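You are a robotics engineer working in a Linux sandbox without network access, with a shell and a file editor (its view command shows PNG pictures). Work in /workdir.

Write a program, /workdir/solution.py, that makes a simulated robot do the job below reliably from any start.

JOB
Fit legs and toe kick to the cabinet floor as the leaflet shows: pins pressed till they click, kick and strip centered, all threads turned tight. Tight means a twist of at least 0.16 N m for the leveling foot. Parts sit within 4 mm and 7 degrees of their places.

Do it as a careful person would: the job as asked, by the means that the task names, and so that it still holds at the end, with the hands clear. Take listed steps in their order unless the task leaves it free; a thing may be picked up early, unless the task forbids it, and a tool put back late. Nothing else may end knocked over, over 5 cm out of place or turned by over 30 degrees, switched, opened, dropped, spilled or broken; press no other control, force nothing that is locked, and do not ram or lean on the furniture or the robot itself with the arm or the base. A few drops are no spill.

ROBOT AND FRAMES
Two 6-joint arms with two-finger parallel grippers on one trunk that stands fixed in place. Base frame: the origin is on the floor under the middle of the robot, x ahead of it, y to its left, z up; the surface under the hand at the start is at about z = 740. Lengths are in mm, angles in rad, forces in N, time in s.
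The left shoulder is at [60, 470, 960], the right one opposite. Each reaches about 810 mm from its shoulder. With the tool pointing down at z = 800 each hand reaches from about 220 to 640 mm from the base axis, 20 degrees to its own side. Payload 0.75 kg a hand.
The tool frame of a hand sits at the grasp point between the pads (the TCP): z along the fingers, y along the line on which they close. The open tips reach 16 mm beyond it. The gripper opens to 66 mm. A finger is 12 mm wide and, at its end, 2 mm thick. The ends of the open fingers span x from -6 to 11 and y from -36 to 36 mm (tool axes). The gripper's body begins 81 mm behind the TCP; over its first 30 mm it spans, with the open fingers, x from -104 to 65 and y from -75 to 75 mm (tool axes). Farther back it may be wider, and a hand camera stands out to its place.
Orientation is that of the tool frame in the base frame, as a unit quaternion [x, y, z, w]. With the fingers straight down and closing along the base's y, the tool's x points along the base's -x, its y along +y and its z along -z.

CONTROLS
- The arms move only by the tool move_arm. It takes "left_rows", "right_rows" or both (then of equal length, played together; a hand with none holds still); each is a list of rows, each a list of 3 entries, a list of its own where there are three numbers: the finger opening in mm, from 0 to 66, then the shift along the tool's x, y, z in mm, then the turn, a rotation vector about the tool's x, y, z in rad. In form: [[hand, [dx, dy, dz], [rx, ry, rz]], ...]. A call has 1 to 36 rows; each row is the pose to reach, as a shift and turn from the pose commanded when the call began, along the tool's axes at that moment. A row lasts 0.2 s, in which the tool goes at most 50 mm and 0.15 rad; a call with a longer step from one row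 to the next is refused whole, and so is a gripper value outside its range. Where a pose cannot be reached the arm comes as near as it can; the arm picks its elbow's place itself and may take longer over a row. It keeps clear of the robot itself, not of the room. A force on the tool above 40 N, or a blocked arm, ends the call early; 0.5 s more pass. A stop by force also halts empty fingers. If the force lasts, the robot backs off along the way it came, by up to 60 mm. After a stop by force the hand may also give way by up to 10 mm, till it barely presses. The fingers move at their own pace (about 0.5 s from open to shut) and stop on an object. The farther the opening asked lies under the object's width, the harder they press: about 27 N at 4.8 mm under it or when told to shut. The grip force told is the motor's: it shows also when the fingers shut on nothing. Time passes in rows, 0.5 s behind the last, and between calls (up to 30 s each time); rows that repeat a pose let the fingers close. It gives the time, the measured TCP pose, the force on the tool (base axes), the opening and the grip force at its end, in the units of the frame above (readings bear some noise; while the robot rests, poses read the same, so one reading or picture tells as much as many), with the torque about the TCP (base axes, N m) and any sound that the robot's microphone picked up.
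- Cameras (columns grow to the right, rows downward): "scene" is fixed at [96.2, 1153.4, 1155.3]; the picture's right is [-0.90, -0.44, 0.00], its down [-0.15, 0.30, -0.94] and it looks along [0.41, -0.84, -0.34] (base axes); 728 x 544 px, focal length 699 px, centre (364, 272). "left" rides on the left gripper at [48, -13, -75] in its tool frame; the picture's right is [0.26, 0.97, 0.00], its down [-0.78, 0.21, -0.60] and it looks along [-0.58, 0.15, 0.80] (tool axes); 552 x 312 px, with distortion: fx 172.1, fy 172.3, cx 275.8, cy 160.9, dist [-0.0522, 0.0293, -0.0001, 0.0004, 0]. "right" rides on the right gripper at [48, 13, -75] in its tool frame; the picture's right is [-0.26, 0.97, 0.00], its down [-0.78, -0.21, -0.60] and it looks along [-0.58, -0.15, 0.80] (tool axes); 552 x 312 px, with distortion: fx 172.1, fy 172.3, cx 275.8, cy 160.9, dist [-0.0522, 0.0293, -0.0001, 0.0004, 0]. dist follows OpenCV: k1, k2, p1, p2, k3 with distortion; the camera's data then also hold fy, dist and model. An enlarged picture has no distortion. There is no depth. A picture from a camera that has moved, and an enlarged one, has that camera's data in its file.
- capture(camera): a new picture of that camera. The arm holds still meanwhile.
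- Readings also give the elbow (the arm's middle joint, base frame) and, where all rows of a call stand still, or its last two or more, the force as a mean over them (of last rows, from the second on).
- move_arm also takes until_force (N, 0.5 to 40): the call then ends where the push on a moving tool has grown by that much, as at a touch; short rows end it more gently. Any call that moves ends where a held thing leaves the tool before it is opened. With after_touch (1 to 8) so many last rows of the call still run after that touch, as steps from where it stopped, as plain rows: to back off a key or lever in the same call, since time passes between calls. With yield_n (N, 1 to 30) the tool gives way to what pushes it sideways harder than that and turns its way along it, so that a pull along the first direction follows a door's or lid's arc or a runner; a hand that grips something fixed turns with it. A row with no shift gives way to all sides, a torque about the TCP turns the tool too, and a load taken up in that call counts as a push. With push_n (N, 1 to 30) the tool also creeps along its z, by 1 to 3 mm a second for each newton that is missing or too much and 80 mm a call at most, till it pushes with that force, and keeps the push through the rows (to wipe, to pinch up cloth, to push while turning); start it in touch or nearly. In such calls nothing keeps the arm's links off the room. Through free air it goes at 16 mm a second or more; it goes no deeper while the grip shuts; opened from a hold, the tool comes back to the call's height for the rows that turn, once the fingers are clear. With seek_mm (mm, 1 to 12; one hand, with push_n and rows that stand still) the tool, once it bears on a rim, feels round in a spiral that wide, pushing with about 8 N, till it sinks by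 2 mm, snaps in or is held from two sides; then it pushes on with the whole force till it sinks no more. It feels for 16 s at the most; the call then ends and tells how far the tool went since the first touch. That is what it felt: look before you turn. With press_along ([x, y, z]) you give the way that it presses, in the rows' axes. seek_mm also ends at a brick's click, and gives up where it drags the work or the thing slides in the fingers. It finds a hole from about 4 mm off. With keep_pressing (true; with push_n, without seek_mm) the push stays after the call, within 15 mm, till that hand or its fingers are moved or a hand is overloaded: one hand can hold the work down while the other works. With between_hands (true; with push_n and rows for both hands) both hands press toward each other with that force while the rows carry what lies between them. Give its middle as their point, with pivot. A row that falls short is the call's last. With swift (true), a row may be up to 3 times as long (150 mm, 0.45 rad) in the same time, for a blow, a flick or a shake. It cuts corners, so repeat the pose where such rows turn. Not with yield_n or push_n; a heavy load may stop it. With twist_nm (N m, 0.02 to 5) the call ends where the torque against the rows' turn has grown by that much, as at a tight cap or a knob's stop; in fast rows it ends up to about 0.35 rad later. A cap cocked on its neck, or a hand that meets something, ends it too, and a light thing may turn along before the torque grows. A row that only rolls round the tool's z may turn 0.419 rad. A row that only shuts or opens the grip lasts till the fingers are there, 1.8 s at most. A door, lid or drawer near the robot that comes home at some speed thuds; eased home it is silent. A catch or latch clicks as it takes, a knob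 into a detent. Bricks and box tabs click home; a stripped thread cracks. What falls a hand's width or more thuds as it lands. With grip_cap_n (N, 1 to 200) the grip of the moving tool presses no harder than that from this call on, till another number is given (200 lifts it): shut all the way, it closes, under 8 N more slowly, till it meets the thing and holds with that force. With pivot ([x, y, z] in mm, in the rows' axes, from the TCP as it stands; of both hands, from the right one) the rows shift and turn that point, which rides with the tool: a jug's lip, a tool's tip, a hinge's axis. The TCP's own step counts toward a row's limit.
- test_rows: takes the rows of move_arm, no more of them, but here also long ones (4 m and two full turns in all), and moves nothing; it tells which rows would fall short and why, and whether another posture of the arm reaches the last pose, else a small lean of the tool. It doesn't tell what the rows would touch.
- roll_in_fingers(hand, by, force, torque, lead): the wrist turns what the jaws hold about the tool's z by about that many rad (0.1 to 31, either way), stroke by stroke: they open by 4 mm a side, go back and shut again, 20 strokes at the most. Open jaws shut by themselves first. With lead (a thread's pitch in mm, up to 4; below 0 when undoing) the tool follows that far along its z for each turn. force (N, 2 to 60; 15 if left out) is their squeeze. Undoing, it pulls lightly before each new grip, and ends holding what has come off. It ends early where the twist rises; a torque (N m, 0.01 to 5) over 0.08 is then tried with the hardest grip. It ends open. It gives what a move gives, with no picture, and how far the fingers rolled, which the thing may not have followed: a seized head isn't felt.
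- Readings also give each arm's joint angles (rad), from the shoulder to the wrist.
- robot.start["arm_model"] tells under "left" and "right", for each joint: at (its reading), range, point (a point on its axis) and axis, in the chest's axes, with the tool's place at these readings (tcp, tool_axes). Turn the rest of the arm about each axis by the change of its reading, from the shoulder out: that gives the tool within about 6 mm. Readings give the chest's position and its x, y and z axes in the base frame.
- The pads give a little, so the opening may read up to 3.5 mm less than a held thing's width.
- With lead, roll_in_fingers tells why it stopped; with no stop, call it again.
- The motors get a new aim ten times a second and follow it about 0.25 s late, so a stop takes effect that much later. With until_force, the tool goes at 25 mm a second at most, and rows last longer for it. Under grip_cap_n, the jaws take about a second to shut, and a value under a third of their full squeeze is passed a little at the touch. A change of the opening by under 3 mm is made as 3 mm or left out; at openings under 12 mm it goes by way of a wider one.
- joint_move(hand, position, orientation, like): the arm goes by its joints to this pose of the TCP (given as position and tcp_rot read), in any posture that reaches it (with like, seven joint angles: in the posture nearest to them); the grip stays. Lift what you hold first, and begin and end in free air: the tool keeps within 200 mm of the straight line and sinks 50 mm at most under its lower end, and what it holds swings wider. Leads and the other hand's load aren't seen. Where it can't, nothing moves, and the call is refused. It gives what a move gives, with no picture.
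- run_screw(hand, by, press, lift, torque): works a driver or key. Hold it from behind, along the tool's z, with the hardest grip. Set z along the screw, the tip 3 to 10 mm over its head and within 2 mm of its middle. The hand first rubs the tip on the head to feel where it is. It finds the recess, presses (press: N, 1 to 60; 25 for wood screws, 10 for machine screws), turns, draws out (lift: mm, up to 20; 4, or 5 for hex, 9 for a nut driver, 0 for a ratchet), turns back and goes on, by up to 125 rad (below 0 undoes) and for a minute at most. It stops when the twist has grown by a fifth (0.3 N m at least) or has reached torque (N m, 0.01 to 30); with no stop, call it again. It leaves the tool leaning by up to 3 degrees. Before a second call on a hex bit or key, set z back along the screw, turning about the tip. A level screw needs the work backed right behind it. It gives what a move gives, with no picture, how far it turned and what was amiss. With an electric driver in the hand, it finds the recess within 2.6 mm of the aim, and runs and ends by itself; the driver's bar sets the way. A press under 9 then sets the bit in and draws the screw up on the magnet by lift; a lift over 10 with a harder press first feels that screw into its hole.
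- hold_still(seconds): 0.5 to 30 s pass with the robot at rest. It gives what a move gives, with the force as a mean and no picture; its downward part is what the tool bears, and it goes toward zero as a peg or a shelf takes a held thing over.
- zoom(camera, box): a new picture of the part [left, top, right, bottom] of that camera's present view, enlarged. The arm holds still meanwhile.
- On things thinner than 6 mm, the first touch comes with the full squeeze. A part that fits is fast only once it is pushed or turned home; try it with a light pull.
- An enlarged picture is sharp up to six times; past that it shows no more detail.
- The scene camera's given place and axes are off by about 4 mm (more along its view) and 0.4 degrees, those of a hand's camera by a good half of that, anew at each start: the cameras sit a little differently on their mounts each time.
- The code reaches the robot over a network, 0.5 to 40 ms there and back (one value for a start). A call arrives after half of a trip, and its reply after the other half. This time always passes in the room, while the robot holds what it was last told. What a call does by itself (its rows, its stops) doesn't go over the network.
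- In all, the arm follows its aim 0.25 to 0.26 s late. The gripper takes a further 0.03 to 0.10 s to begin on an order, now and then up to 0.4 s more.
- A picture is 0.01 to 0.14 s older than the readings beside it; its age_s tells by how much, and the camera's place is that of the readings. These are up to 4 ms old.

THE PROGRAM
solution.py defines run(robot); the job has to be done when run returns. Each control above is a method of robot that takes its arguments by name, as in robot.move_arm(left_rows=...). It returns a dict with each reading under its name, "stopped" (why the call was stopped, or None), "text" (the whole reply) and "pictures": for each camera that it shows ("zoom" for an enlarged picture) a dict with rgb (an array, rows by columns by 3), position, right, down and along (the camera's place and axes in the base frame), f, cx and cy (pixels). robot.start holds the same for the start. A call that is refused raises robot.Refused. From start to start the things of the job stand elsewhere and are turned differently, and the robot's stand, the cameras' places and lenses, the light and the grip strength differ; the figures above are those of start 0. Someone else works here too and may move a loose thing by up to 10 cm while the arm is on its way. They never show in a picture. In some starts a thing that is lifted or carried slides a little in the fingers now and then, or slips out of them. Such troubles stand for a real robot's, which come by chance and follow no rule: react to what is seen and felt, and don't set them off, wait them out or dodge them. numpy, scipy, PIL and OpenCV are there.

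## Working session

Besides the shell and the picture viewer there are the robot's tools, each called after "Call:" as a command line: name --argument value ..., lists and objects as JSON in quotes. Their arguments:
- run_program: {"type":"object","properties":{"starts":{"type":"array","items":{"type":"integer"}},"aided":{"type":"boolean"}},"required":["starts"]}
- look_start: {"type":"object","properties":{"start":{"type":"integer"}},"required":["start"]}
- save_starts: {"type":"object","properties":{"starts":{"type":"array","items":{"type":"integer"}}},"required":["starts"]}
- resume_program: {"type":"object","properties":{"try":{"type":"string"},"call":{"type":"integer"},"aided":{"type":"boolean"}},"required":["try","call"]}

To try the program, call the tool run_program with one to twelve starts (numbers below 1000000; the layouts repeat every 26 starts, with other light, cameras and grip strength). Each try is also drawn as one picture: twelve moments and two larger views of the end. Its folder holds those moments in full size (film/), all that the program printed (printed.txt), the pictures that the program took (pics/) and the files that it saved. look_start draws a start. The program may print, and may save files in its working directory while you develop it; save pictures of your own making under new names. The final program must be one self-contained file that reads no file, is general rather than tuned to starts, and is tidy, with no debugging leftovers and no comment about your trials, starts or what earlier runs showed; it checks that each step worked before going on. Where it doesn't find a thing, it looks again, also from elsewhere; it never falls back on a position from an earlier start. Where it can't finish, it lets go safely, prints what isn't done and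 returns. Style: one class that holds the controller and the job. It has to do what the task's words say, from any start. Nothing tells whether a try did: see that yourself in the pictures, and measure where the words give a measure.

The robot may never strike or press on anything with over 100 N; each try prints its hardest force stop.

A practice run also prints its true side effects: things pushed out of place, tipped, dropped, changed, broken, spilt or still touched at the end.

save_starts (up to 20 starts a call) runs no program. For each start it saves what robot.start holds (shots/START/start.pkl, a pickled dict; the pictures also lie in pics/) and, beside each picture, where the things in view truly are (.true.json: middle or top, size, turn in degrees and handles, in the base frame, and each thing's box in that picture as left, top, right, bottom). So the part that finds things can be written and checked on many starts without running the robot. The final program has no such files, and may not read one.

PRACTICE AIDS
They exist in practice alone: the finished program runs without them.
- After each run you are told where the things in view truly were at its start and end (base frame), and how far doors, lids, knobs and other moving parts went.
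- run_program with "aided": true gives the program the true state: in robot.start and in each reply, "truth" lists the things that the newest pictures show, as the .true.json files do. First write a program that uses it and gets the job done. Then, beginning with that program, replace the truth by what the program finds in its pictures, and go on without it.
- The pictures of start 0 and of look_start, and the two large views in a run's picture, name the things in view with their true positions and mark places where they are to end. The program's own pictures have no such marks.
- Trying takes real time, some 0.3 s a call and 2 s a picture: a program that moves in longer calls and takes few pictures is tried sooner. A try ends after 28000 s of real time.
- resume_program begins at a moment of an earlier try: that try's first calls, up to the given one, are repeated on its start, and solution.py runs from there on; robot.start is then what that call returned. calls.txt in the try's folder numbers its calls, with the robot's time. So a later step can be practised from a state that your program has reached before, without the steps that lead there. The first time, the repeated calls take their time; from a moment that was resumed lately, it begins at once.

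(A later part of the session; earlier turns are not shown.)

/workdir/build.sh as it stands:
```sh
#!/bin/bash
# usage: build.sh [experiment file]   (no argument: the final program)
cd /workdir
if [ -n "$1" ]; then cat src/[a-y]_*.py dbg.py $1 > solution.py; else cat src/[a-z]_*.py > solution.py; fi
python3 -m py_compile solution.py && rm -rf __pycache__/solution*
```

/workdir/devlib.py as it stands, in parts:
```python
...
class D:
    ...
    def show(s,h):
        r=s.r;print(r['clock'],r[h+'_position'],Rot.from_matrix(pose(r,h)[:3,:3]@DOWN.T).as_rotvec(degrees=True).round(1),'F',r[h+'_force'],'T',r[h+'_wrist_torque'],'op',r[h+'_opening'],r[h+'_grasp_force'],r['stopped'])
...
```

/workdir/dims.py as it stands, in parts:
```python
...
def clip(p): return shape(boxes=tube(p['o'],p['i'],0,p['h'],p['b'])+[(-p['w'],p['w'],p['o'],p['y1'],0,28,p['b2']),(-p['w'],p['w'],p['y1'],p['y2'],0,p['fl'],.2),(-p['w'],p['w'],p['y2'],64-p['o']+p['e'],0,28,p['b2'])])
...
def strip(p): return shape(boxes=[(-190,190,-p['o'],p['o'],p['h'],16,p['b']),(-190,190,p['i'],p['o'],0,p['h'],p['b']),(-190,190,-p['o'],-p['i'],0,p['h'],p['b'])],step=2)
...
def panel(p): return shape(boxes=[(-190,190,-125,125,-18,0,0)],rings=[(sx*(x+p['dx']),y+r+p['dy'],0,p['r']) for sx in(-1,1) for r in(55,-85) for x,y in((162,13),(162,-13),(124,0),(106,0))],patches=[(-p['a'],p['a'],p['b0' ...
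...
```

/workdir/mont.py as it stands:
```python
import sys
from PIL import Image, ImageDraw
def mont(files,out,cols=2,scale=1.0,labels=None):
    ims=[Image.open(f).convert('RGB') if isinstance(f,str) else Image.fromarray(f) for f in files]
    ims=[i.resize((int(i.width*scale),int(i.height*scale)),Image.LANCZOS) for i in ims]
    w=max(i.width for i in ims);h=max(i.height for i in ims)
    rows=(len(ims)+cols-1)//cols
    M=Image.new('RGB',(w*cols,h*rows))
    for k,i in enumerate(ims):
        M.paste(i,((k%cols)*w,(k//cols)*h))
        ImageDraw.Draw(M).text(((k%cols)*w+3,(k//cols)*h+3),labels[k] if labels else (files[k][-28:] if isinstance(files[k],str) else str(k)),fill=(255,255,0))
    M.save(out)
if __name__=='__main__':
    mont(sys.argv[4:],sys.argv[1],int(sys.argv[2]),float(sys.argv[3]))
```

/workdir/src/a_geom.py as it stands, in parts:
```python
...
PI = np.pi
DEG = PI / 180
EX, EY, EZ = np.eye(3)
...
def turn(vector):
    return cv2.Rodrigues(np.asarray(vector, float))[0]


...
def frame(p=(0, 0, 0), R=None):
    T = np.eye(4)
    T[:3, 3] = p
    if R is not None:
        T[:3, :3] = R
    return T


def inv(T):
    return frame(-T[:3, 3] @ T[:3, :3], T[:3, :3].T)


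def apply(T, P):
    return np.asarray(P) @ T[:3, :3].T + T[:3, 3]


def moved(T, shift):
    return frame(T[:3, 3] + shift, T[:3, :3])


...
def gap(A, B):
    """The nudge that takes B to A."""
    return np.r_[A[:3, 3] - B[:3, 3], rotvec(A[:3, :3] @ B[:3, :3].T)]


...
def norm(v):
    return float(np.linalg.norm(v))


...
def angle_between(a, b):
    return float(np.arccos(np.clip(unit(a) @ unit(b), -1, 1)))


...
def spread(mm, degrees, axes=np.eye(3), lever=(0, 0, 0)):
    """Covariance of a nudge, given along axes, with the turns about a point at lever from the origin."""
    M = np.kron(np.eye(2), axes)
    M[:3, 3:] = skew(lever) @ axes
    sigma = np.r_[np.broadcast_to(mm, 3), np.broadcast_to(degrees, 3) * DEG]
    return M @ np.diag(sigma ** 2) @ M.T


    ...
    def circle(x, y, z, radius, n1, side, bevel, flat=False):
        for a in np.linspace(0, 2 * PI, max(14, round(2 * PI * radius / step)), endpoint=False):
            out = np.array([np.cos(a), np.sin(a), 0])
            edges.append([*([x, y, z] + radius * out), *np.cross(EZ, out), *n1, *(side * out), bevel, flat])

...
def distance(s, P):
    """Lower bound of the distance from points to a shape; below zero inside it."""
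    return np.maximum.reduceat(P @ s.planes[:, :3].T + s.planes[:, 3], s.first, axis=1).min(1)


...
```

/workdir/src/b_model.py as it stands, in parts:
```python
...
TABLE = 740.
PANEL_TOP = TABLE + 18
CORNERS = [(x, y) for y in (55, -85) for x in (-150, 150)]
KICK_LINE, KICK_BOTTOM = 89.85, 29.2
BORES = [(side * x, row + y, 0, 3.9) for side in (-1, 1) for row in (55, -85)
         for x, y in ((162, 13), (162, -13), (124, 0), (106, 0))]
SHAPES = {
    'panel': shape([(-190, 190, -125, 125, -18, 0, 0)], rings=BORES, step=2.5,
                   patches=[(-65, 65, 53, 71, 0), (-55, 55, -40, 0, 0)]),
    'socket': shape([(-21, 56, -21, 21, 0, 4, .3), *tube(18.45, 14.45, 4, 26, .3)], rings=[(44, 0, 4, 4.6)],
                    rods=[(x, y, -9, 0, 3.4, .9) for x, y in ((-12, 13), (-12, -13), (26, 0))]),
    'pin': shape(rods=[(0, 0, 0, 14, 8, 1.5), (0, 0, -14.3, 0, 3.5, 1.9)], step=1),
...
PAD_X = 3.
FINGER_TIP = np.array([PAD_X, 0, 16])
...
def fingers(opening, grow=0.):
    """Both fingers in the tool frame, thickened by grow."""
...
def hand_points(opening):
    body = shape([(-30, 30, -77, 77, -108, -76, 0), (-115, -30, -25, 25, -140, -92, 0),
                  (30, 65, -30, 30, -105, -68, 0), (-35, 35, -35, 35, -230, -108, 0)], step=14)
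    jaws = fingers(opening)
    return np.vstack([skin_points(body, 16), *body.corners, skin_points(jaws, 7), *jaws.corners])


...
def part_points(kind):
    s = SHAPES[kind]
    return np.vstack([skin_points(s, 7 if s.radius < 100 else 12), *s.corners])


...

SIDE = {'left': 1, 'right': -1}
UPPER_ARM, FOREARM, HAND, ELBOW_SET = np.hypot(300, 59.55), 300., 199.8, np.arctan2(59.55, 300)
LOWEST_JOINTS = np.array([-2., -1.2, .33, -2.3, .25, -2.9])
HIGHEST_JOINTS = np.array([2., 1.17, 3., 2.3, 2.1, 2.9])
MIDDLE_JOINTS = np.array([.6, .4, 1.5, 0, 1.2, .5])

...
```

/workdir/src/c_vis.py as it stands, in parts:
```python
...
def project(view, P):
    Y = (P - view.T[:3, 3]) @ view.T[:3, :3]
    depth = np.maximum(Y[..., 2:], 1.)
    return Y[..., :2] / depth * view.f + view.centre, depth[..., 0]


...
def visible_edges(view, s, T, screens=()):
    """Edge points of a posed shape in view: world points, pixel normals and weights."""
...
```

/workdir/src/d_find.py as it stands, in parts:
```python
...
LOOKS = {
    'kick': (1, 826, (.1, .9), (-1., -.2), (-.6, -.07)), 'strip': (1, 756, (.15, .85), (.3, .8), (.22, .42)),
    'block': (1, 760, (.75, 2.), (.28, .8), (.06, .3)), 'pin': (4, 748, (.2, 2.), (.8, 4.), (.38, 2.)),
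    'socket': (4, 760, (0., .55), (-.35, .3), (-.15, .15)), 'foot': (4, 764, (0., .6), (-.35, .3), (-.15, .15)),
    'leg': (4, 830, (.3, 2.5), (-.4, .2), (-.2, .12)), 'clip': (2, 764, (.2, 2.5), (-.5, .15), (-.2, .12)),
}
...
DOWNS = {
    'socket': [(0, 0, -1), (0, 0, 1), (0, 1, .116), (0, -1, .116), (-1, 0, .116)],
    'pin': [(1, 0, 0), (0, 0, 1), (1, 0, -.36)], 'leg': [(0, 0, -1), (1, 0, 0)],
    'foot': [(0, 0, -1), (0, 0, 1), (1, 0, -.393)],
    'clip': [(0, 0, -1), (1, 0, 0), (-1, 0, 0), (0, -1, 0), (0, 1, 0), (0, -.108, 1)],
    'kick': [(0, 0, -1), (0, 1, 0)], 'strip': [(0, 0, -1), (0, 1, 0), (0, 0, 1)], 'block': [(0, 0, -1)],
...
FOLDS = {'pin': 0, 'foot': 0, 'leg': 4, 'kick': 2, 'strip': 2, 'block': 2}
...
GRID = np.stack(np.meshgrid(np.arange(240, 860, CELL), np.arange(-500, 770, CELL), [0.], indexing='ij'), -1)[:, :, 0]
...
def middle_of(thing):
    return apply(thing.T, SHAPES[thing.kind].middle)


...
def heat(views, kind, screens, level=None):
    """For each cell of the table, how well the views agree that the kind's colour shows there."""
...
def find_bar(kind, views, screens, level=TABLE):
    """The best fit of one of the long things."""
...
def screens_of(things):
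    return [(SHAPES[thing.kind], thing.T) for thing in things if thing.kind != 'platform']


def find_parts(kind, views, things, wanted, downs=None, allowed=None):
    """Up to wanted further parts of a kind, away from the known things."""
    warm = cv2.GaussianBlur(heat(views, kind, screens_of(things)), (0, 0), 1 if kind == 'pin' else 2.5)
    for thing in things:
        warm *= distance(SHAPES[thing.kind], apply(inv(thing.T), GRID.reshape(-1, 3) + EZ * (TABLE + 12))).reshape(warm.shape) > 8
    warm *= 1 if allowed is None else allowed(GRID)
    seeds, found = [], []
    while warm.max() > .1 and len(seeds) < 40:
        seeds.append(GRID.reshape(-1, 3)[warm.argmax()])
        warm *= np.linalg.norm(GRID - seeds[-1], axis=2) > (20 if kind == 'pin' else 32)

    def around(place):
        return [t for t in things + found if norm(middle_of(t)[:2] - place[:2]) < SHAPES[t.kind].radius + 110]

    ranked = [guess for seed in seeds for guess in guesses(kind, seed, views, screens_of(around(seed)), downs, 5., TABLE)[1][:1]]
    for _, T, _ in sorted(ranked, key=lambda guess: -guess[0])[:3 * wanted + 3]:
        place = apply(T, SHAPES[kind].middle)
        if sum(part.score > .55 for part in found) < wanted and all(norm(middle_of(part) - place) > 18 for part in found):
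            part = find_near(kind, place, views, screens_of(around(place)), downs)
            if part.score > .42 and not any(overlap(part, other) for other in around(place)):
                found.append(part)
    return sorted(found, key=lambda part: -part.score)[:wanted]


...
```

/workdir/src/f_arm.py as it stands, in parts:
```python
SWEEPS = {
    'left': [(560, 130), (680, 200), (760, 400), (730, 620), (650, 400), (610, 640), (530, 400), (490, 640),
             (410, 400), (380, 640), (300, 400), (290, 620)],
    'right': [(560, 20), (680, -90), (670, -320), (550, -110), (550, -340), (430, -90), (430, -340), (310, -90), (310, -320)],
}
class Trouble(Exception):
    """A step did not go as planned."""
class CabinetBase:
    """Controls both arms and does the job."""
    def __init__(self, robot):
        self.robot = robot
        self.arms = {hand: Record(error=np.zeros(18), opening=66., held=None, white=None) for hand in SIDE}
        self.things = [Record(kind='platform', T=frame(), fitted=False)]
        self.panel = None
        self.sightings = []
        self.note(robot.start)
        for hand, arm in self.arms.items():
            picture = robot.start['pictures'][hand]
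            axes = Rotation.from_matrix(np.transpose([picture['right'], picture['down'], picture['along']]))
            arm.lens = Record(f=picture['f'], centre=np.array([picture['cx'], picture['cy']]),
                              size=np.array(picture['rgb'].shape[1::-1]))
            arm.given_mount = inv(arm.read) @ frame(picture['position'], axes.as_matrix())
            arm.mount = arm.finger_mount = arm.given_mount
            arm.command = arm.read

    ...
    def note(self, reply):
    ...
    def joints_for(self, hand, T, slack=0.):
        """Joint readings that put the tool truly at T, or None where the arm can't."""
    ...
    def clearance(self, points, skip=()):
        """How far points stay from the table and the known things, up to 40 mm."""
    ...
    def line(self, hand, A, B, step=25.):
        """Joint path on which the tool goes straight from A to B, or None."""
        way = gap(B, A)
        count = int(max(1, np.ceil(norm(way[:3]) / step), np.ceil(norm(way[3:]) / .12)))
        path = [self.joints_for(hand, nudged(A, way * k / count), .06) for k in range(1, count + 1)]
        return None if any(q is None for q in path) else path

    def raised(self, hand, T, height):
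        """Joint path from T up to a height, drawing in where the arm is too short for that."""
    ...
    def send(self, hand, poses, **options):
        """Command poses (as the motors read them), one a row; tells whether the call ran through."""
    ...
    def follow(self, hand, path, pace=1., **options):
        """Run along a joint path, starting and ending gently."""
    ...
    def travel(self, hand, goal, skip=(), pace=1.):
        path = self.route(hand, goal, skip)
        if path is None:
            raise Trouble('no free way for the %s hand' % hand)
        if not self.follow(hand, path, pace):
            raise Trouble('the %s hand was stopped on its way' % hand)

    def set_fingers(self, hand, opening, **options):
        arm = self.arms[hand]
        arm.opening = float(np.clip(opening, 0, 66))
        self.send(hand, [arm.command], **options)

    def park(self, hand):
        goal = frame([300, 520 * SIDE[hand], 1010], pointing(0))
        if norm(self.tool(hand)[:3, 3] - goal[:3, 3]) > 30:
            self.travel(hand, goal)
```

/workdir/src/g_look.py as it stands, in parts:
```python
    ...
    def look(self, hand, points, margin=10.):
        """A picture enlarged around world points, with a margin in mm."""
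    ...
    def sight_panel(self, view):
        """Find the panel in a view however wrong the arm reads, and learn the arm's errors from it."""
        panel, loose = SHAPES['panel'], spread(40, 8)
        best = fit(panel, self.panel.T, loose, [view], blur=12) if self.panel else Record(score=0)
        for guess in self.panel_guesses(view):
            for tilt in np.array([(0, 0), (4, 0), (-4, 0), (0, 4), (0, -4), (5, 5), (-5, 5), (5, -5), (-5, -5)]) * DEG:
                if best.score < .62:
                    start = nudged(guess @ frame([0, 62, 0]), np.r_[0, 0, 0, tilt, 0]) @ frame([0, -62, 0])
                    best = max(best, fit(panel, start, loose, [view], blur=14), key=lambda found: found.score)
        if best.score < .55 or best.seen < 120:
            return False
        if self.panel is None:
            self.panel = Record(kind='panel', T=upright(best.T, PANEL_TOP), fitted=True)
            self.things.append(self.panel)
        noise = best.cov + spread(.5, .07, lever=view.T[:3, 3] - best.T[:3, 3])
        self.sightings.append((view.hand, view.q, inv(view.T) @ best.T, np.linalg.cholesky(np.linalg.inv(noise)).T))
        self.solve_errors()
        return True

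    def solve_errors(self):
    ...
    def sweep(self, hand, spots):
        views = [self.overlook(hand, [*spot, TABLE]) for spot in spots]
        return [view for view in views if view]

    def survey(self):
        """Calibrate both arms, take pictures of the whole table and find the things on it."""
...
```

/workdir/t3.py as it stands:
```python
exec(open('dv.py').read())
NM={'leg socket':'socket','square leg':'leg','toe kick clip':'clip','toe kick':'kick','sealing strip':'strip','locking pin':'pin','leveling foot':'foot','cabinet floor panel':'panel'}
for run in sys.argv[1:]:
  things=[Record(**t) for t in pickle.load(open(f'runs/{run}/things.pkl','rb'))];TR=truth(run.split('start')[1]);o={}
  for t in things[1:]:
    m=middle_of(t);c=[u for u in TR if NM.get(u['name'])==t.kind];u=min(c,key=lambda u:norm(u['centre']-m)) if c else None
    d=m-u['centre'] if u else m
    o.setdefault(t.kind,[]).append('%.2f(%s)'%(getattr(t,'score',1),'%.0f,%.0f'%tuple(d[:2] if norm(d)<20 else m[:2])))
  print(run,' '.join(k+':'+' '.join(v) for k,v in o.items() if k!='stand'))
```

```bash
cd /workdir
cat > src/e_grasp.py <<'E'

# ---------------------------------------------------------------- ways to hold a part

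# Point on the part, line along which the fingers close, width there, and where that point lies on the pads (x, z).
PINCHES = {
    'socket': [((0, 0, 15), axis, 36.9, (PAD_X, 8)) for axis in (EX, EY)],
    'pin': [((0, 0, 7), EY, 16., (PAD_X, 12))],
    'leg': [((0, 0, 72), EY, 28., (PAD_X, 2))],
    'clip': [((0, 0, 14), EX, 37., (PAD_X, 7))],
    'foot': [((0, 0, 20), EY, 46., (0, 7))],
    'kick': [((x, 0, 62), EY, 12., (PAD_X, 4)) for x in (0, 25, -25)],
    'strip': [((x, 0, 9), EY, 19.2, (PAD_X, 11)) for x in (0, 25, -25)],
}


@lru_cache(None)
def holds(kind):
    """All ways to hold a part: its pose in the tool frame and the width between the pads."""
    found = []
    for point, axis, width, (x, z) in PINCHES[kind]:
        for y in (axis, -axis):
            for angle in np.arange(-180, 180, 5) * DEG:
                way = turn(y * angle) @ -EZ
                T = inv(frame(point, np.transpose([np.cross(y, way), y, way])) @ frame([-x, 0, -z]))
                if distance(SHAPES[kind], apply(inv(T), hand_points(2 * int(width / 2) + 4))).min() > .2:
                    found.append(Record(T=T, width=width, point=np.array(point, float)))
    return found


def twins(kind, T):
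    """The poses that look the same as T."""
    count = FOLDS.get(kind, 1) or 24
    return [T @ frame(R=turn(EZ * 2 * PI * k / count)) for k in range(count)]


def over(value, limit, scale):
    return (max(value - limit, 0) / scale) ** 2


def strain(q, T):
    """How awkward a posture is: a leaning tool, a stretched elbow, a straight or far turned wrist."""
    return (over(angle_between(T[:3, 2], -EZ), 0, .5) + over(.75, q[2], .25) + over(.6, q[4], .25)
            + over(abs(q[3]), 1.2, .6) + over(abs(q[5]), 1.6, .9) + over(q[4], 1.85, .2))
E
cat > src/h_plan.py <<'E'

    # ------------------------------------------------------------ planning

    def stances(self, hand, kind, poses, choices, rise=45.):
        """For each hold the (strain, part pose) pairs, best first, in which the arm reaches the part."""
        found = []
        for hold in choices:
            back, options = inv(hold.T), []
            for T in poses:
                tool = T @ back
                q = self.joints_for(hand, tool) if tool[2, 2] < -.45 and abs(tool[2, 1]) < .2 else None
                if q is not None and self.joints_for(hand, moved(tool, EZ * rise)) is not None:
                    options.append((strain(q, tool), T))
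            found.append(sorted(options, key=lambda option: option[0]))
        return found

    def roomy(self, options, hold, thing, slack):
        """The best of the options once the room for the opened hand is counted, or None."""
        best, points = None, apply(inv(hold.T), hand_points(2 * int((hold.width + slack) / 2)))
        for cost, T in options:
            if best and cost >= best[0]:
                break
            room = self.clearance(apply(T, points), [thing])
            cost += over(9, room, 4)
            if room > .5 and (not best or cost < best[0]):
                best = cost, T
        return best

    def moves(self, thing, sources, goals, hands, rise=45.):
        """The best single carry of a part from one of the sources to one of the goals, or None."""
        options = []
        for hand in hands:
            choices = holds(thing.kind)
            picks = self.stances(hand, thing.kind, sources, choices)
            choices, picks = [h for h, p in zip(choices, picks) if p], [p for p in picks if p]
            places = self.stances(hand, thing.kind, goals, choices, rise)
            options += [(p[0][0] + 1.5 * g[0][0] + abs(h.point[0]) / 25, hand, h, p, g)
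                        for h, p, g in zip(choices, picks, places) if g]
        best = None
        for least, hand, hold, pick, place in sorted(options, key=lambda option: option[0]):
            if best and least >= best.cost:
                break
            pick = self.roomy(pick, hold, thing, 14)
            place = pick and self.roomy(place, hold, thing, 8)
            if place:
                cost = pick[0] + 1.5 * place[0] + abs(hold.point[0]) / 25
                if not best or cost < best.cost:
                    best = Record(cost=cost, hand=hand, hold=hold, source=pick[1], goal=place[1])
        return best
E
cat > src/i_pick.py <<'E'

    # ------------------------------------------------------------ fine motion

    def lower(self, hand, goal, lift=0., pace=.3, **options):
        """Come down on a pose, first rising by lift, so that every joint ends up moving the same way each time."""
        arm = self.arms[hand]
        q = self.joints_for(hand, goal, .08)
        top = self.joints_for(hand, moved(goal, EZ * max(lift, 15)), .15)
        if q is None or top is None:
            raise Trouble('the %s hand cannot reach its aim' % hand)
        way = np.where(abs(q - top) < 2.5 * PLAY, 2.5 * PLAY * np.where(q - top < -PLAY, -1, 1), q - top)
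        path = [q - way] * 2 if lift else (self.line(hand, self.tool(hand), goal) or [q])[:-1]
        whole = self.follow(hand, [knot + arm.trim for knot in (*path, q)], pace, **options)
        return whole, q - arm.q

    def settle(self, hand, goal, point=FINGER_TIP, sideways=1., upright=1.5, tries=4, lift=0.):
        """Bring a point of the tool to where it belongs at goal, learning what the soft joints leave undone."""
        arm = self.arms[hand]
        for attempt in range(tries):
            whole, short = self.lower(hand, goal, lift if attempt == 0 else 15.)
            if not whole:
                raise Trouble('the %s hand was stopped near its aim' % hand)
            miss = apply(goal, point) - apply(self.tool(hand), point)
            if norm(miss[:2]) < sideways and abs(miss[2]) < upright:
                break
            arm.trim = np.clip(arm.trim + short * (1 if attempt < 2 else .6), -.07, .07)
        return miss

    def hover(self, hand, goal, skip=()):
        """Travel to above a pose and come down on it."""
        arm = self.arms[hand]
        above = moved(goal, EZ * 20)
        self.travel(hand, above if self.joints_for(hand, above, .06) is not None else goal, skip)
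        arm.trim = np.clip(arm.trim + self.lower(hand, goal, 15., .5)[1], -.07, .07)

    def rise(self, hand, height, pace=.5):
        path = self.raised(hand, self.tool(hand), self.tool(hand)[2, 3] + height)
        if not path or not self.follow(hand, [q + self.arms[hand].trim for q in path], pace):
            raise Trouble('the %s hand cannot rise' % hand)

    # ------------------------------------------------------------ picking

    def nearby(self, place, skip=()):
        """Screens of the things around a place."""
        skip = (*skip, *(arm.held.thing for arm in self.arms.values() if arm.held))
        return screens_of([t for t in self.things if not any(t is other for other in skip)
                           and distance(SHAPES[t.kind], apply(inv(t.T), [place]))[0] < 110])

    def sight(self, hand, thing, T):
        """Look closely at a resting thing that should be at T."""
        s, tip = SHAPES[thing.kind], apply(self.tool(hand), FINGER_TIP)
        points = apply(T, part_points(thing.kind))
        view = self.look(hand, points[np.linalg.norm(points - tip, axis=1) < 150], 14)
        prior = spread([5, 5, 1.5], [.7, .7, 5], lever=apply(T, s.middle) - T[:3, 3])
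        return fit(s, T, prior, [view], self.nearby(T[:3, 3], [thing]), view.f / 35), view

    def sight_held(self, hand, view=None, loose=1.):
        """Measure how the part lies in the fingers."""
        arm, held = self.arms[hand], self.arms[hand].held
        points = apply(held.T, part_points(held.thing.kind))
        view = view or self.look(hand, apply(self.tool(hand), points[np.linalg.norm(points, axis=1) < 130]), 8)
        own = Record(**{**vars(view), 'T': arm.mount, 'screens': [(fingers(view.width, .7), frame())]})
        prior = spread([2 * loose, .5, 2 * loose], [.8, 3 * loose, .8], lever=apply(held.T, held.hold.point) - held.T[:3, 3])
        found = fit(SHAPES[held.thing.kind], held.T, prior, [own], (), loose * view.f / 60)
        if found.score > .45:
            held.T = found.T
        return found

    def pick(self, move, thing):
        """Take a part with the planned hold."""
        hand, hold = move.hand, move.hold
        arm, back = self.arms[hand], inv(hold.T)
        self.park('left' if hand == 'right' else 'right')
        arm.opening = min(66., hold.width + 26)
        top = apply(move.source, part_points(thing.kind))[:, 2].max()
        height = max(top + 18 - apply(move.source @ back, FINGER_TIP)[2], 35)
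        self.hover(hand, moved(move.source @ back, EZ * height))
        found, view = self.sight(hand, thing, move.source)
        if found.score < .5:
            raise Trouble('the %s is not where it was' % thing.kind)
        thing.T = found.T
        arm.opening = hold.width + 14
        self.settle(hand, found.T @ back, apply(hold.T, hold.point), 1.5, 1.5, 3)
        grip = inv(self.tool(hand)) @ found.T
        grip[1, 3] -= apply(grip, hold.point)[1]
        self.set_fingers(hand, 0)
        if not hold.width - 5 < arm.width < hold.width + 2.5:
            raise Trouble('the fingers missed the %s' % thing.kind)
        arm.held = Record(thing=thing, hold=hold, T=grip)
        self.rise(hand, 30)
        if self.sight_held(hand).score < .45:
            raise Trouble('the %s does not lie in the fingers as it should' % thing.kind)
E
python3 - <<'E'
s=open('src/f_arm.py').read()
s=s.replace("held=None, white=None)","held=None, white=None, trim=np.zeros(6))")
open('src/f_arm.py','w').write(s)
s=open('src/b_model.py').read()
s=s.replace("MIDDLE_JOINTS = ","PLAY = np.array([.0035, .012, .01, .005, .005, .005])\nMIDDLE_JOINTS = ")
s=s.replace('''KICK_LINE, KICK_BOTTOM = 89.85, 29.2
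''','''SOCKET_SEATS = [frame([x, y, 0], turn(EZ * PI * (x > 0))) for x, y in CORNERS]
KICK_LINE, KICK_BOTTOM = 89.85, 29.2
''')
open('src/b_model.py','w').write(s)
E
cat > dbg.py <<'E'


import pickle, time, os, traceback, glob
np.set_printoptions(suppress=True,precision=1,linewidth=220)
_t0=time.time();_log=open('log.txt','a');_n=[0]
def log(*a):
    print(f'[{time.time()-_t0:4.0f} #{_n[0]}]',*[round(x,2) if isinstance(x,float) else x for x in a],file=_log,flush=True)
def slim(v): return dict(rgb=np.clip(v.raw,0,255).astype(np.uint8),f=v.f,cx=v.centre[0]+.5,cy=v.centre[1]+.5,T=v.T,tool=v.tool,hand=v.hand,q=v.q,width=v.width)
_mv=make_view
def make_view(p,T,screens=()):
    v=_mv(p,T,screens);v.raw=p['rgb'];v.n=_n[0];return v
class Count:
    def __init__(s,r): s._r=r
    def __getattr__(s,k):
        a=getattr(s._r,k)
        if k in('start','Refused'): return a
        def f(**kw):
            _n[0]+=1;r=a(**kw)
            if k not in('zoom','capture'):
                t=r['text'];extra=[l for l in t.split('\n') if not l.startswith(('left_','right_','chest','clock'))]
                print(_n[0],k,{a:b for a,b in kw.items() if 'rows' not in a},r.get('clock'),r['stopped'],' | '.join(extra)[:700],file=open('replies.txt','a'))
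            return r
        return f
def g6(A,B): return gap(A,B)*[1,1,1,57.3,57.3,57.3]
def save(j,name):
    pickle.dump(({k:v for k,v in vars(j).items() if k!='robot' and not callable(v)},_n[0]),open(f'{name}.state','wb'));log('STATE',name)
def restore(robot,f):
    d,n=pickle.load(open('/workdir/runs/'+f+'.state','rb'));j=CabinetBase.__new__(CabinetBase);vars(j).update(d);j.robot=Count(robot);_n[0]=n;j.note(robot.start);return j
def overlay(view,items,name,screens=()):
    im=(255*(np.clip(view.rgb,0,255)/255)**.6).astype(np.uint8);im=cv2.resize(im,None,fx=1.5,fy=1.5,interpolation=cv2.INTER_CUBIC)
    for s,T,col in items:
        P=visible_edges(view,s,T,screens)[0]
        for (u,v) in (project(view,P)[0]+.5)*1.5-.5: cv2.circle(im,(int(u*16),int(v*16)),12,col,-1,cv2.LINE_AA,4)
    os.makedirs('ov',exist_ok=True);cv2.imwrite(f'ov/{view.n:04d}_{name}.jpg',im[...,::-1])
_fit=fit;SHOW=[False]
def fit(s,T0,prior,views,screens=(),blur=4.,start=None):
    r=_fit(s,T0,prior,views,screens,blur,start)
    if SHOW[0] and len(views)==1 and hasattr(views[0],'n'):
        k=[k for k in SHAPES if SHAPES[k] is s];k=k[0] if k else 'x'
        overlay(views[0],[(s,T0,(255,0,0)),(s,r.T,(0,255,0))],k,screens);log('  fit',k,float(r.score),int(r.seen),g6(r.T,T0),'sd',np.round(np.sqrt(np.diag(r.cov))*[1,1,1,57.3,57.3,57.3]*10).astype(int))
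    return r
def traced(name,show=lambda a,r:r):
    f=getattr(CabinetBase,name)
    def g(self,*a,**k):
        r=f(self,*a,**k);log(name,*show(self,a,r));return r
    setattr(CabinetBase,name,g)
traced('settle',lambda j,a,r:(r,'trim',(j.arms[a[0]].trim*1e3).round()))
traced('set_fingers',lambda j,a,r:(a[1],'->',j.arms[a[0]].width))
E
cat > mkstate.py <<'E'
# turn a survey run into a .state file
exec(open('dv.py').read())
for run in sys.argv[1:]:
    S=pickle.load(open(f'runs/{run}/survey.pkl','rb'));things=[Record(**{'fitted':False,**t}) for t in pickle.load(open(f'runs/{run}/things.pkl','rb'))]
    if things[0].kind!='platform': things.insert(0,Record(kind='platform',T=frame(),fitted=False))
    arms={h:Record(**{'trim':np.zeros(6),**a}) for h,a in S['arms'].items()}
    n=int(open(f'runs/{run}/calls.txt').read().strip().split('\n')[-1].split()[0].rstrip('.:'))
    pickle.dump((dict(arms=arms,things=things,panel=things[1],sightings=S['sightings']),n),open(f'runs/{run}/survey.state','wb'));print(run,n,len(things))
E
tail -3 runs/013_start0/calls.txt | cut -c1-200; python3 mkstate.py 013_start{0,2,5,10}
cat > exp.py <<'E'
def run(robot):
    j=restore(robot,'013_start0/survey');SHOW[0]=True
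    seat=j.panel.T@SOCKET_SEATS[0]
    socks=[t for t in j.things if t.kind=='socket']
    M=[(j.moves(t,[t.T],[seat],['left']),t) for t in socks];log([m and round(m.cost,2) for m,t in M])
    m,t=min([x for x in M if x[0]],key=lambda x:x[0].cost)
    j.pick(m,t);h=m.hand;arm=j.arms[h]
    j.hover(h,moved(seat,EZ*22)@inv(arm.held.T))
    save(j,'hover')
    pts=apply(seat,[[-45,-35,0],[-45,35,0],[70,-35,0],[70,35,0],[0,0,50]])
    v=j.look(h,pts,5)
    j.sight_held(h,v,.3)
    r=fit(SHAPES['panel'],j.panel.T,spread(2,[.4,.4,.5],lever=seat[:3,3]-j.panel.T[:3,3]),[v],[(SHAPES['socket'],j.tool(h)@arm.held.T)],8)
E
./build.sh exp.py
```

```text
77 99.1 s move_arm
78 99.2 s zoom
79 100.9 s move_arm
013_start0 79 25
013_start2 78 25
013_start5 79 25
013_start10 79 25
```

Call:
resume_program --try "013_start0" --call 79

```text
start 0: the program crashed; ended at 104 s after 3 calls; force stops 0; side effects: none; picture: runs/014_start0/film.png
truly, at the start (base frame, mm): cabinet floor panel middle [410.0, 203.0, 749.0], turned -94.0 degrees; leg socket middle [308.0, 474.0, 757.0], turned 5.0 degrees; square leg middle [484.0, -93.0, 791.0], turned -161.0 degrees; leg socket middle [422.0, 544.0, 757.0], turned 14.0 degrees; square leg middle [633.0, -152.0, 791.0], turned 103.0 degrees; leg socket middle [519.0, 468.0, 757.0], turned 13.0 degrees; square leg middle [473.0, -192.0, 791.0], turned -84.0 degrees; leg socket middle [630.0, 665.0, 757.0], turned 98.0 degrees; square leg middle [590.0, -90.0, 791.0], turned -6.0 degrees; toe kick clip middle [723.0, 585.0, 754.0], turned -84.0 degrees; toe kick clip middle [583.0, 562.0, 754.0], turned -179.0 degrees; toe kick middle [649.0, 125.0, 786.0], turned -84.0 degrees; sealing strip middle [577.0, 203.0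, 748.0], turned -90.0 degrees; locking pin middle [521.0, 545.0, 748.0], turned -152.0 degrees; leveling foot middle [551.0, -169.0, 752.0], turned -69.0 degrees; locking pin middle [680.0, 464.0, 748.0], turned -171.0 degrees
truly, at the end (base frame, mm): cabinet floor panel middle [410.0, 203.0, 749.0], turned -94.0 degrees; leg socket middle [308.0, 474.0, 757.0], turned 5.0 degrees; square leg middle [484.0, -93.0, 791.0], turned -161.0 degrees; leg socket middle [403.0, 474.0, 757.0], turned 10.0 degrees; square leg middle [633.0, -152.0, 791.0], turned 103.0 degrees; leg socket middle [519.0, 468.0, 757.0], turned 13.0 degrees; square leg middle [473.0, -192.0, 791.0], turned -84.0 degrees; leg socket middle [630.0, 665.0, 757.0], turned 98.0 degrees; square leg middle [590.0, -90.0, 791.0], turned -6.0 degrees; toe kick clip middle [723.0, 585.0, 754.0], turned -84.0 degrees; toe kick clip middle [583.0, 562.0, 754.0], turned -179.0 degrees; toe kick middle [649.0, 125.0, 786.0], turned -84.0 degrees; sealing strip middle [577.0, 203.0, 748.0], turned -90.0 degrees; locking pin middle [521.0, 545.0, 748.0], turned -152.0 degrees; leveling foot middle [551.0, -169.0, 752.0], turned -69.0 degrees; locking pin middle [680.0, 464.0, 748.0], turned -171.0 degrees
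Traceback (most recent call last):
  File "solution.py", line 1268, in run
    j.pick(m,t);h=m.hand;arm=j.arms[h]
    ~~~~~~^^^^^
  File "solution.py", line 1201, in pick
    raise Trouble('the %s is not where it was' % thing.kind)
<run_path>.Trouble: the socket is not where it was
```

```bash
cd /workdir && cat runs/014_start0/log.txt; cat runs/014_start0/replies.txt | cut -c1-500; tail -4 runs/014_start0/calls.txt; ls runs/014_start0/ov; python3 -c "
import pickle
exec(open('dv.py').read())
d,n=pickle.load(open('runs/013_start0/survey.state','rb'));print([middle_of(t) for t in d['things'] if t.kind=='socket'])"
```

```text
[ 200 #79] [np.float64(0.69), np.float64(0.38), np.float64(0.38), np.float64(1.87)]
[ 208 #82]   fit socket 0.05 331 [-0.6  1.4 -0.7  0.1  0.2  0.5] sd [2 2 5 4 3 3]
80 move_arm {} 103.0 None left joints allow a turn about the tool's z of: [3.142, -2.967]
81 move_arm {} 104.2 None left joints allow a turn about the tool's z of: [3.142, -2.967]
79 100.9 s move_arm
80 103.0 s move_arm
81 104.2 s move_arm
82 104.2 s zoom
0082_socket.jpg
[array([307.92, 470.64, 757.5 ]), array([422.44, 540.05, 757.5 ]), array([519.27, 464.13, 757.5 ]), array([631.02, 661.05, 757.5 ])]
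```

View /workdir/runs/014_start0/ov/0082_socket.jpg

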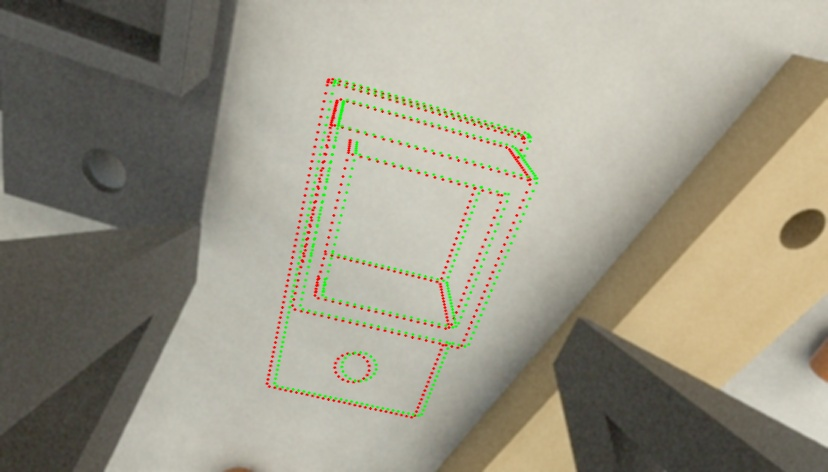

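```bash
cd /workdir && python3 - <<'E'
s=open('src/d_find.py').read()
a=s.index('def find_parts');b=s.index('    seeds, found = [], []')
s=s[:a]+'''def find_parts(kind, views, things, wanted, downs=None, panel=None):
    """Up to wanted further parts of a kind, away from the known things: on the table, or else on the panel."""
    level, things = PANEL_TOP if panel else TABLE, [thing for thing in things if thing is not panel]
    height = level + 14 if downs else LOOKS[kind][1]
    warm = cv2.GaussianBlur(heat(views, kind, screens_of(things), height), (0, 0), 1 if kind == 'pin' else 2.5)

    def outside(thing, z):
        return distance(SHAPES[thing.kind], apply(inv(thing.T), GRID.reshape(-1, 3) + EZ * z)).reshape(warm.shape)

    for thing in things:
        warm *= outside(thing, level + 12) > (2 if kind == 'pin' else 8)
    if panel:
        warm *= outside(panel, level - 5) < 0
'''+s[b:]
s=s.replace("downs, 5., TABLE)[1][:1]]","downs, 5., level)[1][:1]]").replace("screens_of(around(place)), downs)","screens_of(around(place)), downs, level)")
open('src/d_find.py','w').write(s)
s=open('src/g_look.py').read()
s+='''
    def rediscover(self, thing, place, fallen=False):
        """Look for a part that is not where it was: around a place at first, then all over the table."""
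        self.things = [other for other in self.things if other is not thing]
        near = 'left' if place[1] > 0 else 'right'
        views, best = [], Record(score=0.)
        for hand, spots in [(near, place[:2] + np.array([(55, 0), (-55, 0)])),
                            (near, place[:2] + np.array([(130, 90), (130, -90), (-110, 90), (-110, -90)])),
                            *((hand, [*SWEEPS[hand], (430, 130), (310, 130)]) for hand in sorted(SIDE, key=near.__ne__))]:
            self.park(OTHER[hand])
            self.arms[hand].opening = 0.
            views += self.sweep(hand, spots)
            for downs, panel in [(None, None), (DOWNS[thing.kind], None), (DOWNS[thing.kind], self.panel)][:3 if fallen else 1]:
                if thing.kind in ('kick', 'strip'):
                    found = [find_bar(thing.kind, views, screens_of(self.things), thing.T[2, 3])]
                else:
                    found = find_parts(thing.kind, views, self.things, 1, downs, panel)
                best = max([best, *found], key=lambda part: part.score)
            if best.score > .52:
                thing.T = best.T
                self.things.append(thing)
                return
        raise Trouble('a %s was not found again' % thing.kind)
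'''
open('src/g_look.py','w').write(s)
s=open('src/b_model.py').read()
s=s.replace("SIDE = {'left': 1, 'right': -1}\n","SIDE = {'left': 1, 'right': -1}\nOTHER = {'left': 'right', 'right': 'left'}\n")
open('src/b_model.py','w').write(s)
s=open('src/i_pick.py').read()
s=s.replace("self.park('left' if hand == 'right' else 'right')","self.park(OTHER[hand])")
s=s.replace('''            raise Trouble('the %s is not where it was' % thing.kind)
''','''            self.rediscover(thing, middle_of(thing))
            return False
''')
s+="        return True\n"
open('src/i_pick.py','w').write(s)
s=open('dbg.py').read()
s=s.replace("if SHOW[0] and len(views)==1 and hasattr(views[0],'n'):","if SHOW[0] and len(views)==1 and hasattr(views[0],'n') and sys._getframe(1).f_code.co_name not in('agree','find_near'):").replace("import pickle, time,","import sys, pickle, time,")
s+="traced('rediscover',lambda j,a,r:(a[0].kind,middle_of(a[0])))\n"
open('dbg.py','w').write(s)
s=open('exp.py').read()
s=s.replace("    j.pick(m,t);h","    while not j.pick(m,t): m=j.moves(t,[t.T],[seat],['left'])\n    h")
open('exp.py','w').write(s)
E
./build.sh exp.py
```

```text
(no output)
```

Call:
resume_program --try "013_start0" --call 79

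```text
start 0: the program ran to its end; ended at 127 s after 20 calls; force stops 0; side effects: leg socket1 is still touched; picture: runs/015_start0/film.png
truly, at the start (base frame, mm): cabinet floor panel middle [410.0, 203.0, 749.0], turned -94.0 degrees; leg socket middle [308.0, 474.0, 757.0], turned 5.0 degrees; square leg middle [484.0, -93.0, 791.0], turned -161.0 degrees; leg socket middle [422.0, 544.0, 757.0], turned 14.0 degrees; square leg middle [633.0, -152.0, 791.0], turned 103.0 degrees; leg socket middle [519.0, 468.0, 757.0], turned 13.0 degrees; square leg middle [473.0, -192.0, 791.0], turned -84.0 degrees; leg socket middle [630.0, 665.0, 757.0], turned 98.0 degrees; square leg middle [590.0, -90.0, 791.0], turned -6.0 degrees; toe kick clip middle [723.0, 585.0, 754.0], turned -84.0 degrees; toe kick clip middle [583.0, 562.0, 754.0], turned -179.0 degrees; toe kick middle [649.0, 125.0, 786.0], turned -84.0 degrees; sealing strip middle [577.0, 203.0, 748.0], turned -90.0 degrees; locking pin middle [521.0, 545.0, 748.0], turned -152.0 degrees; leveling foot middle [551.0, -169.0, 752.0], turned -69.0 degrees; locking pin middle [680.0, 464.0, 748.0], turned -171.0 degrees
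truly, at the end (base frame, mm): cabinet floor panel middle [410.0, 203.0, 749.0], turned -94.0 degrees; leg socket middle [308.0, 474.0, 757.0], turned 5.0 degrees; square leg middle [484.0, -93.0, 791.0], turned -161.0 degrees; leg socket middle [475.0, 334.0, 789.0], turned -94.0 degrees; square leg middle [633.0, -152.0, 791.0], turned 103.0 degrees; leg socket middle [519.0, 468.0, 757.0], turned 13.0 degrees; square leg middle [473.0, -192.0, 791.0], turned -84.0 degrees; leg socket middle [630.0, 665.0, 757.0], turned 98.0 degrees; square leg middle [590.0, -90.0, 791.0], turned -6.0 degrees; toe kick clip middle [723.0, 585.0, 754.0], turned -84.0 degrees; toe kick clip middle [583.0, 562.0, 754.0], turned -179.0 degrees; toe kick middle [649.0, 125.0, 786.0], turned -84.0 degrees; sealing strip middle [577.0, 203.0, 748.0], turned -90.0 degrees; locking pin middle [521.0, 545.0, 748.0], turned -152.0 degrees; leveling foot middle [551.0, -169.0, 752.0], turned -69.0 degrees; locking pin middle [680.0, 464.0, 748.0], turned -171.0 degrees
```

```bash
cd /workdir && R=$(ls -d runs/* | tail -1); cat $R/log.txt; python3 mont.py tmp/a.png 2 1 $R/ov/*.jpg
```

```text
[   3 #79] [np.float64(0.69), np.float64(0.38), np.float64(0.38), np.float64(1.87)]
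[  10 #82]   fit socket 0.05 347 [-0.5  1.3 -0.5  0.1  0.2  0.8] sd [2 2 5 4 3 3]
[  23 #86] rediscover socket [403.5 469.8 757.5]
[  39 #89]   fit socket 0.75 332 [-1.3  2.  -0.7 -0.2 -0.   0.3] sd [1 1 2 2 1 1]
[  50 #92] settle [ 1.  -0.6  1. ] trim [ -4.   8.   4. -18.  -2.  15.]
[  54 #93] set_fingers 0 -> 35.8
[  59 #95]   fit socket 0.75 283 [-0.7  0.1 -0.8  0.2  0.  -0. ] sd [1 1 1 2 1 1]
[  77 #98] STATE hover
[  79 #99]   fit socket 0.68 267 [-0.  -0.1 -0.1 -0.   0.  -0.1] sd [1 1 2 2 1 2]
[  79 #99]   fit panel 0.89 114 [-0.2 -1.   0.6 -0.1  0.   0. ] sd [ 7  1 10  3  4  1]
```

```bash
cd /workdir && R=$(ls -d runs/* | tail -1); python3 mont.py tmp/a.png 2 1 $(ls $R/ov/*.jpg | tail -4)
```

```text
(no output)
```

View /workdir/tmp/a.png

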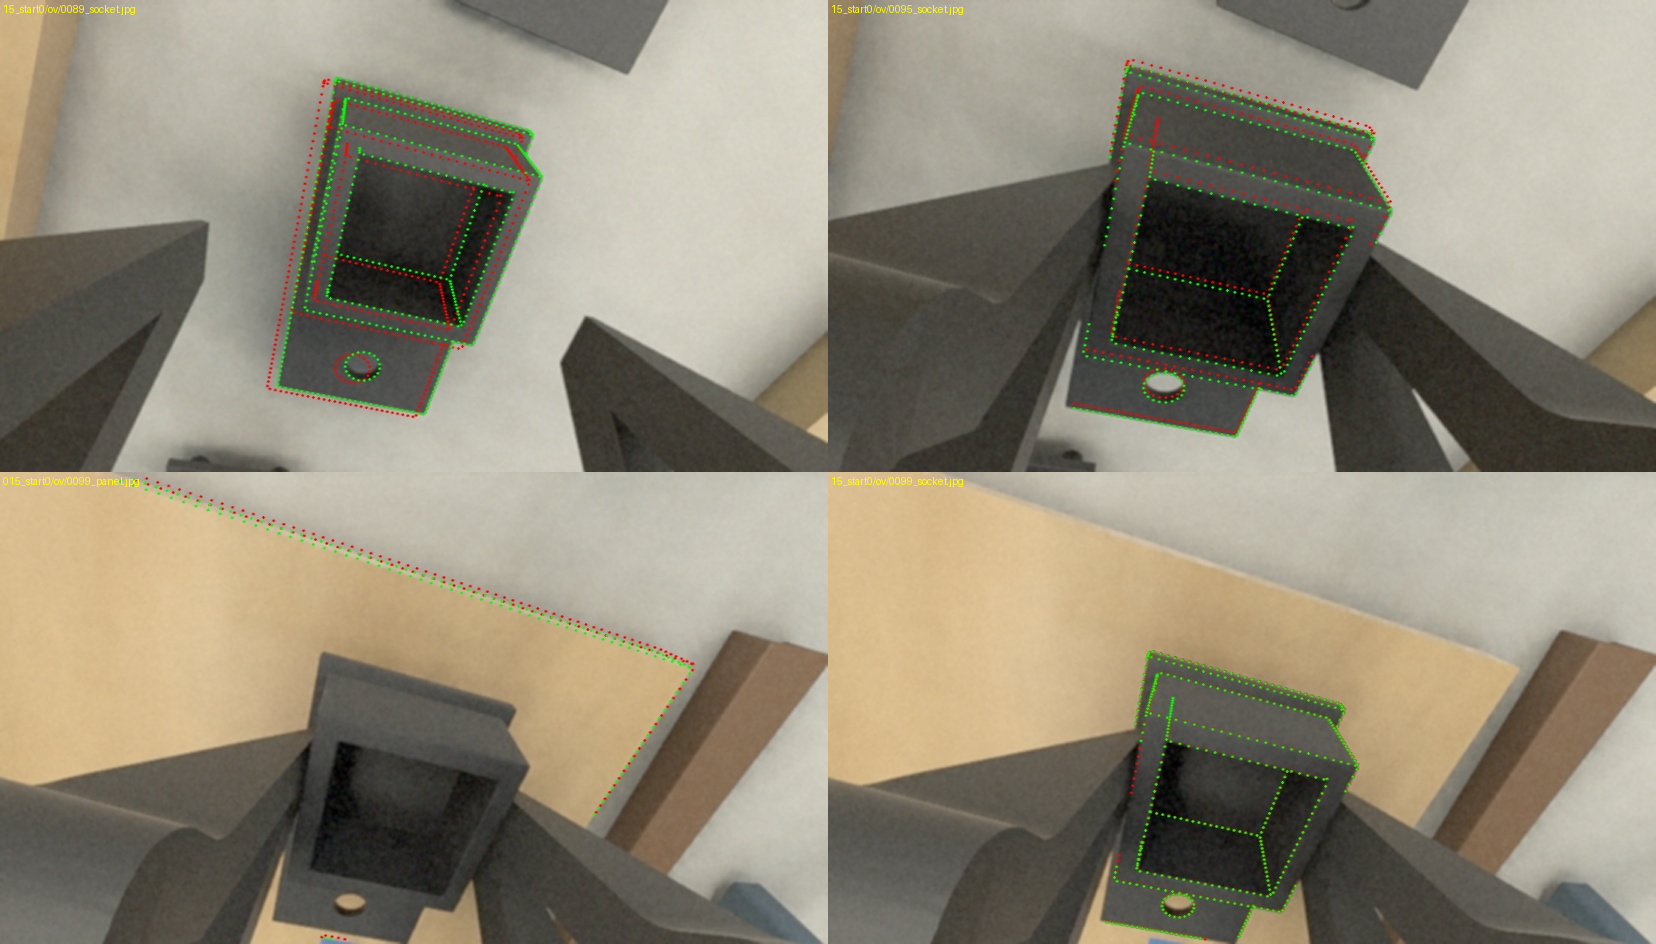

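```bash
cd /workdir && cat > exp.py <<'E'
def run(robot):
    j=restore(robot,'015_start0/hover');SHOW[0]=True
    h='left';arm=j.arms[h];seat=j.panel.T@SOCKET_SEATS[0];held=arm.held
    hov=moved(seat,EZ*22)@inv(held.T)
    j.hover(h,moved(hov,-42*hov[:3,0]))
    v=j.look(h,apply(seat,[[-45,-35,0],[-45,35,0],[60,-35,0],[60,35,0]]),5)
    r=fit(SHAPES['panel'],j.panel.T,spread(2,[.4,.4,.5],lever=seat[:3,3]-j.panel.T[:3,3]),[v],[(SHAPES['socket'],j.tool(h)@arm.held.T)],8)
    seat=r.T@SOCKET_SEATS[0]
    def st(tag): log(tag,g6(j.tool(h)@held.T,seat),'F',arm.force,'cmd',(arm.command-arm.read)[:3,3])
    j.hover(h,moved(seat,EZ*13)@inv(held.T))
    for off in((0,0),(1,0),(0,-1.5),(-2,0)):
        S=moved(seat,[*off,0])
        j.settle(h,moved(S,EZ*12)@inv(held.T),held.T[:3,3],.45,1.5,5,15);st(f'{off} above')
        for z in(7,0,-8):
            j.follow(h,[j.joints_for(h,moved(S,EZ*z)@inv(held.T))+arm.trim],.25);st(f'  z{z}')
        if (j.tool(h)@held.T)[2,3]-seat[2,3]>4:
            j.send(h,[arm.command]*2,push_n=10.,seek_mm=4.);st('  seek');log(arm.reply['text'].split('\n')[0][:300])
        j.rise(h,25);st('  up');j.sight_held(h,loose=.4)
E
./build.sh exp.py
```

```text
(no output)
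```

Call:
resume_program --try "015_start0" --call 98

```text
start 0: the program ran to its end; ended at 203 s after 44 calls; force stops 0; side effects: leg socket1 is still touched; picture: runs/016_start0/film.png
truly, at the start (base frame, mm): cabinet floor panel middle [410.0, 203.0, 749.0], turned -94.0 degrees; leg socket middle [308.0, 474.0, 757.0], turned 5.0 degrees; square leg middle [484.0, -93.0, 791.0], turned -161.0 degrees; leg socket middle [422.0, 544.0, 757.0], turned 14.0 degrees; square leg middle [633.0, -152.0, 791.0], turned 103.0 degrees; leg socket middle [519.0, 468.0, 757.0], turned 13.0 degrees; square leg middle [473.0, -192.0, 791.0], turned -84.0 degrees; leg socket middle [630.0, 665.0, 757.0], turned 98.0 degrees; square leg middle [590.0, -90.0, 791.0], turned -6.0 degrees; toe kick clip middle [723.0, 585.0, 754.0], turned -84.0 degrees; toe kick clip middle [583.0, 562.0, 754.0], turned -179.0 degrees; toe kick middle [649.0, 125.0, 786.0], turned -84.0 degrees; sealing strip middle [577.0, 203.0, 748.0], turned -90.0 degrees; locking pin middle [521.0, 545.0, 748.0], turned -152.0 degrees; leveling foot middle [551.0, -169.0, 752.0], turned -69.0 degrees; locking pin middle [680.0, 464.0, 748.0], turned -171.0 degrees
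truly, at the end (base frame, mm): cabinet floor panel middle [406.0, 203.0, 749.0], turned -93.0 degrees; leg socket middle [308.0, 474.0, 757.0], turned 5.0 degrees; square leg middle [484.0, -93.0, 791.0], turned -161.0 degrees; leg socket middle [466.0, 333.0, 778.0], turned -94.0 degrees; square leg middle [633.0, -152.0, 791.0], turned 103.0 degrees; leg socket middle [519.0, 468.0, 757.0], turned 13.0 degrees; square leg middle [473.0, -192.0, 791.0], turned -84.0 degrees; leg socket middle [630.0, 665.0, 757.0], turned 98.0 degrees; square leg middle [590.0, -90.0, 791.0], turned -6.0 degrees; toe kick clip middle [723.0, 585.0, 754.0], turned -84.0 degrees; toe kick clip middle [583.0, 562.0, 754.0], turned -179.0 degrees; toe kick middle [649.0, 125.0, 786.0], turned -84.0 degrees; sealing strip middle [577.0, 203.0, 748.0], turned -90.0 degrees; locking pin middle [521.0, 545.0, 748.0], turned -152.0 degrees; leveling foot middle [551.0, -169.0, 752.0], turned -69.0 degrees; locking pin middle [680.0, 464.0, 748.0], turned -171.0 degrees
```

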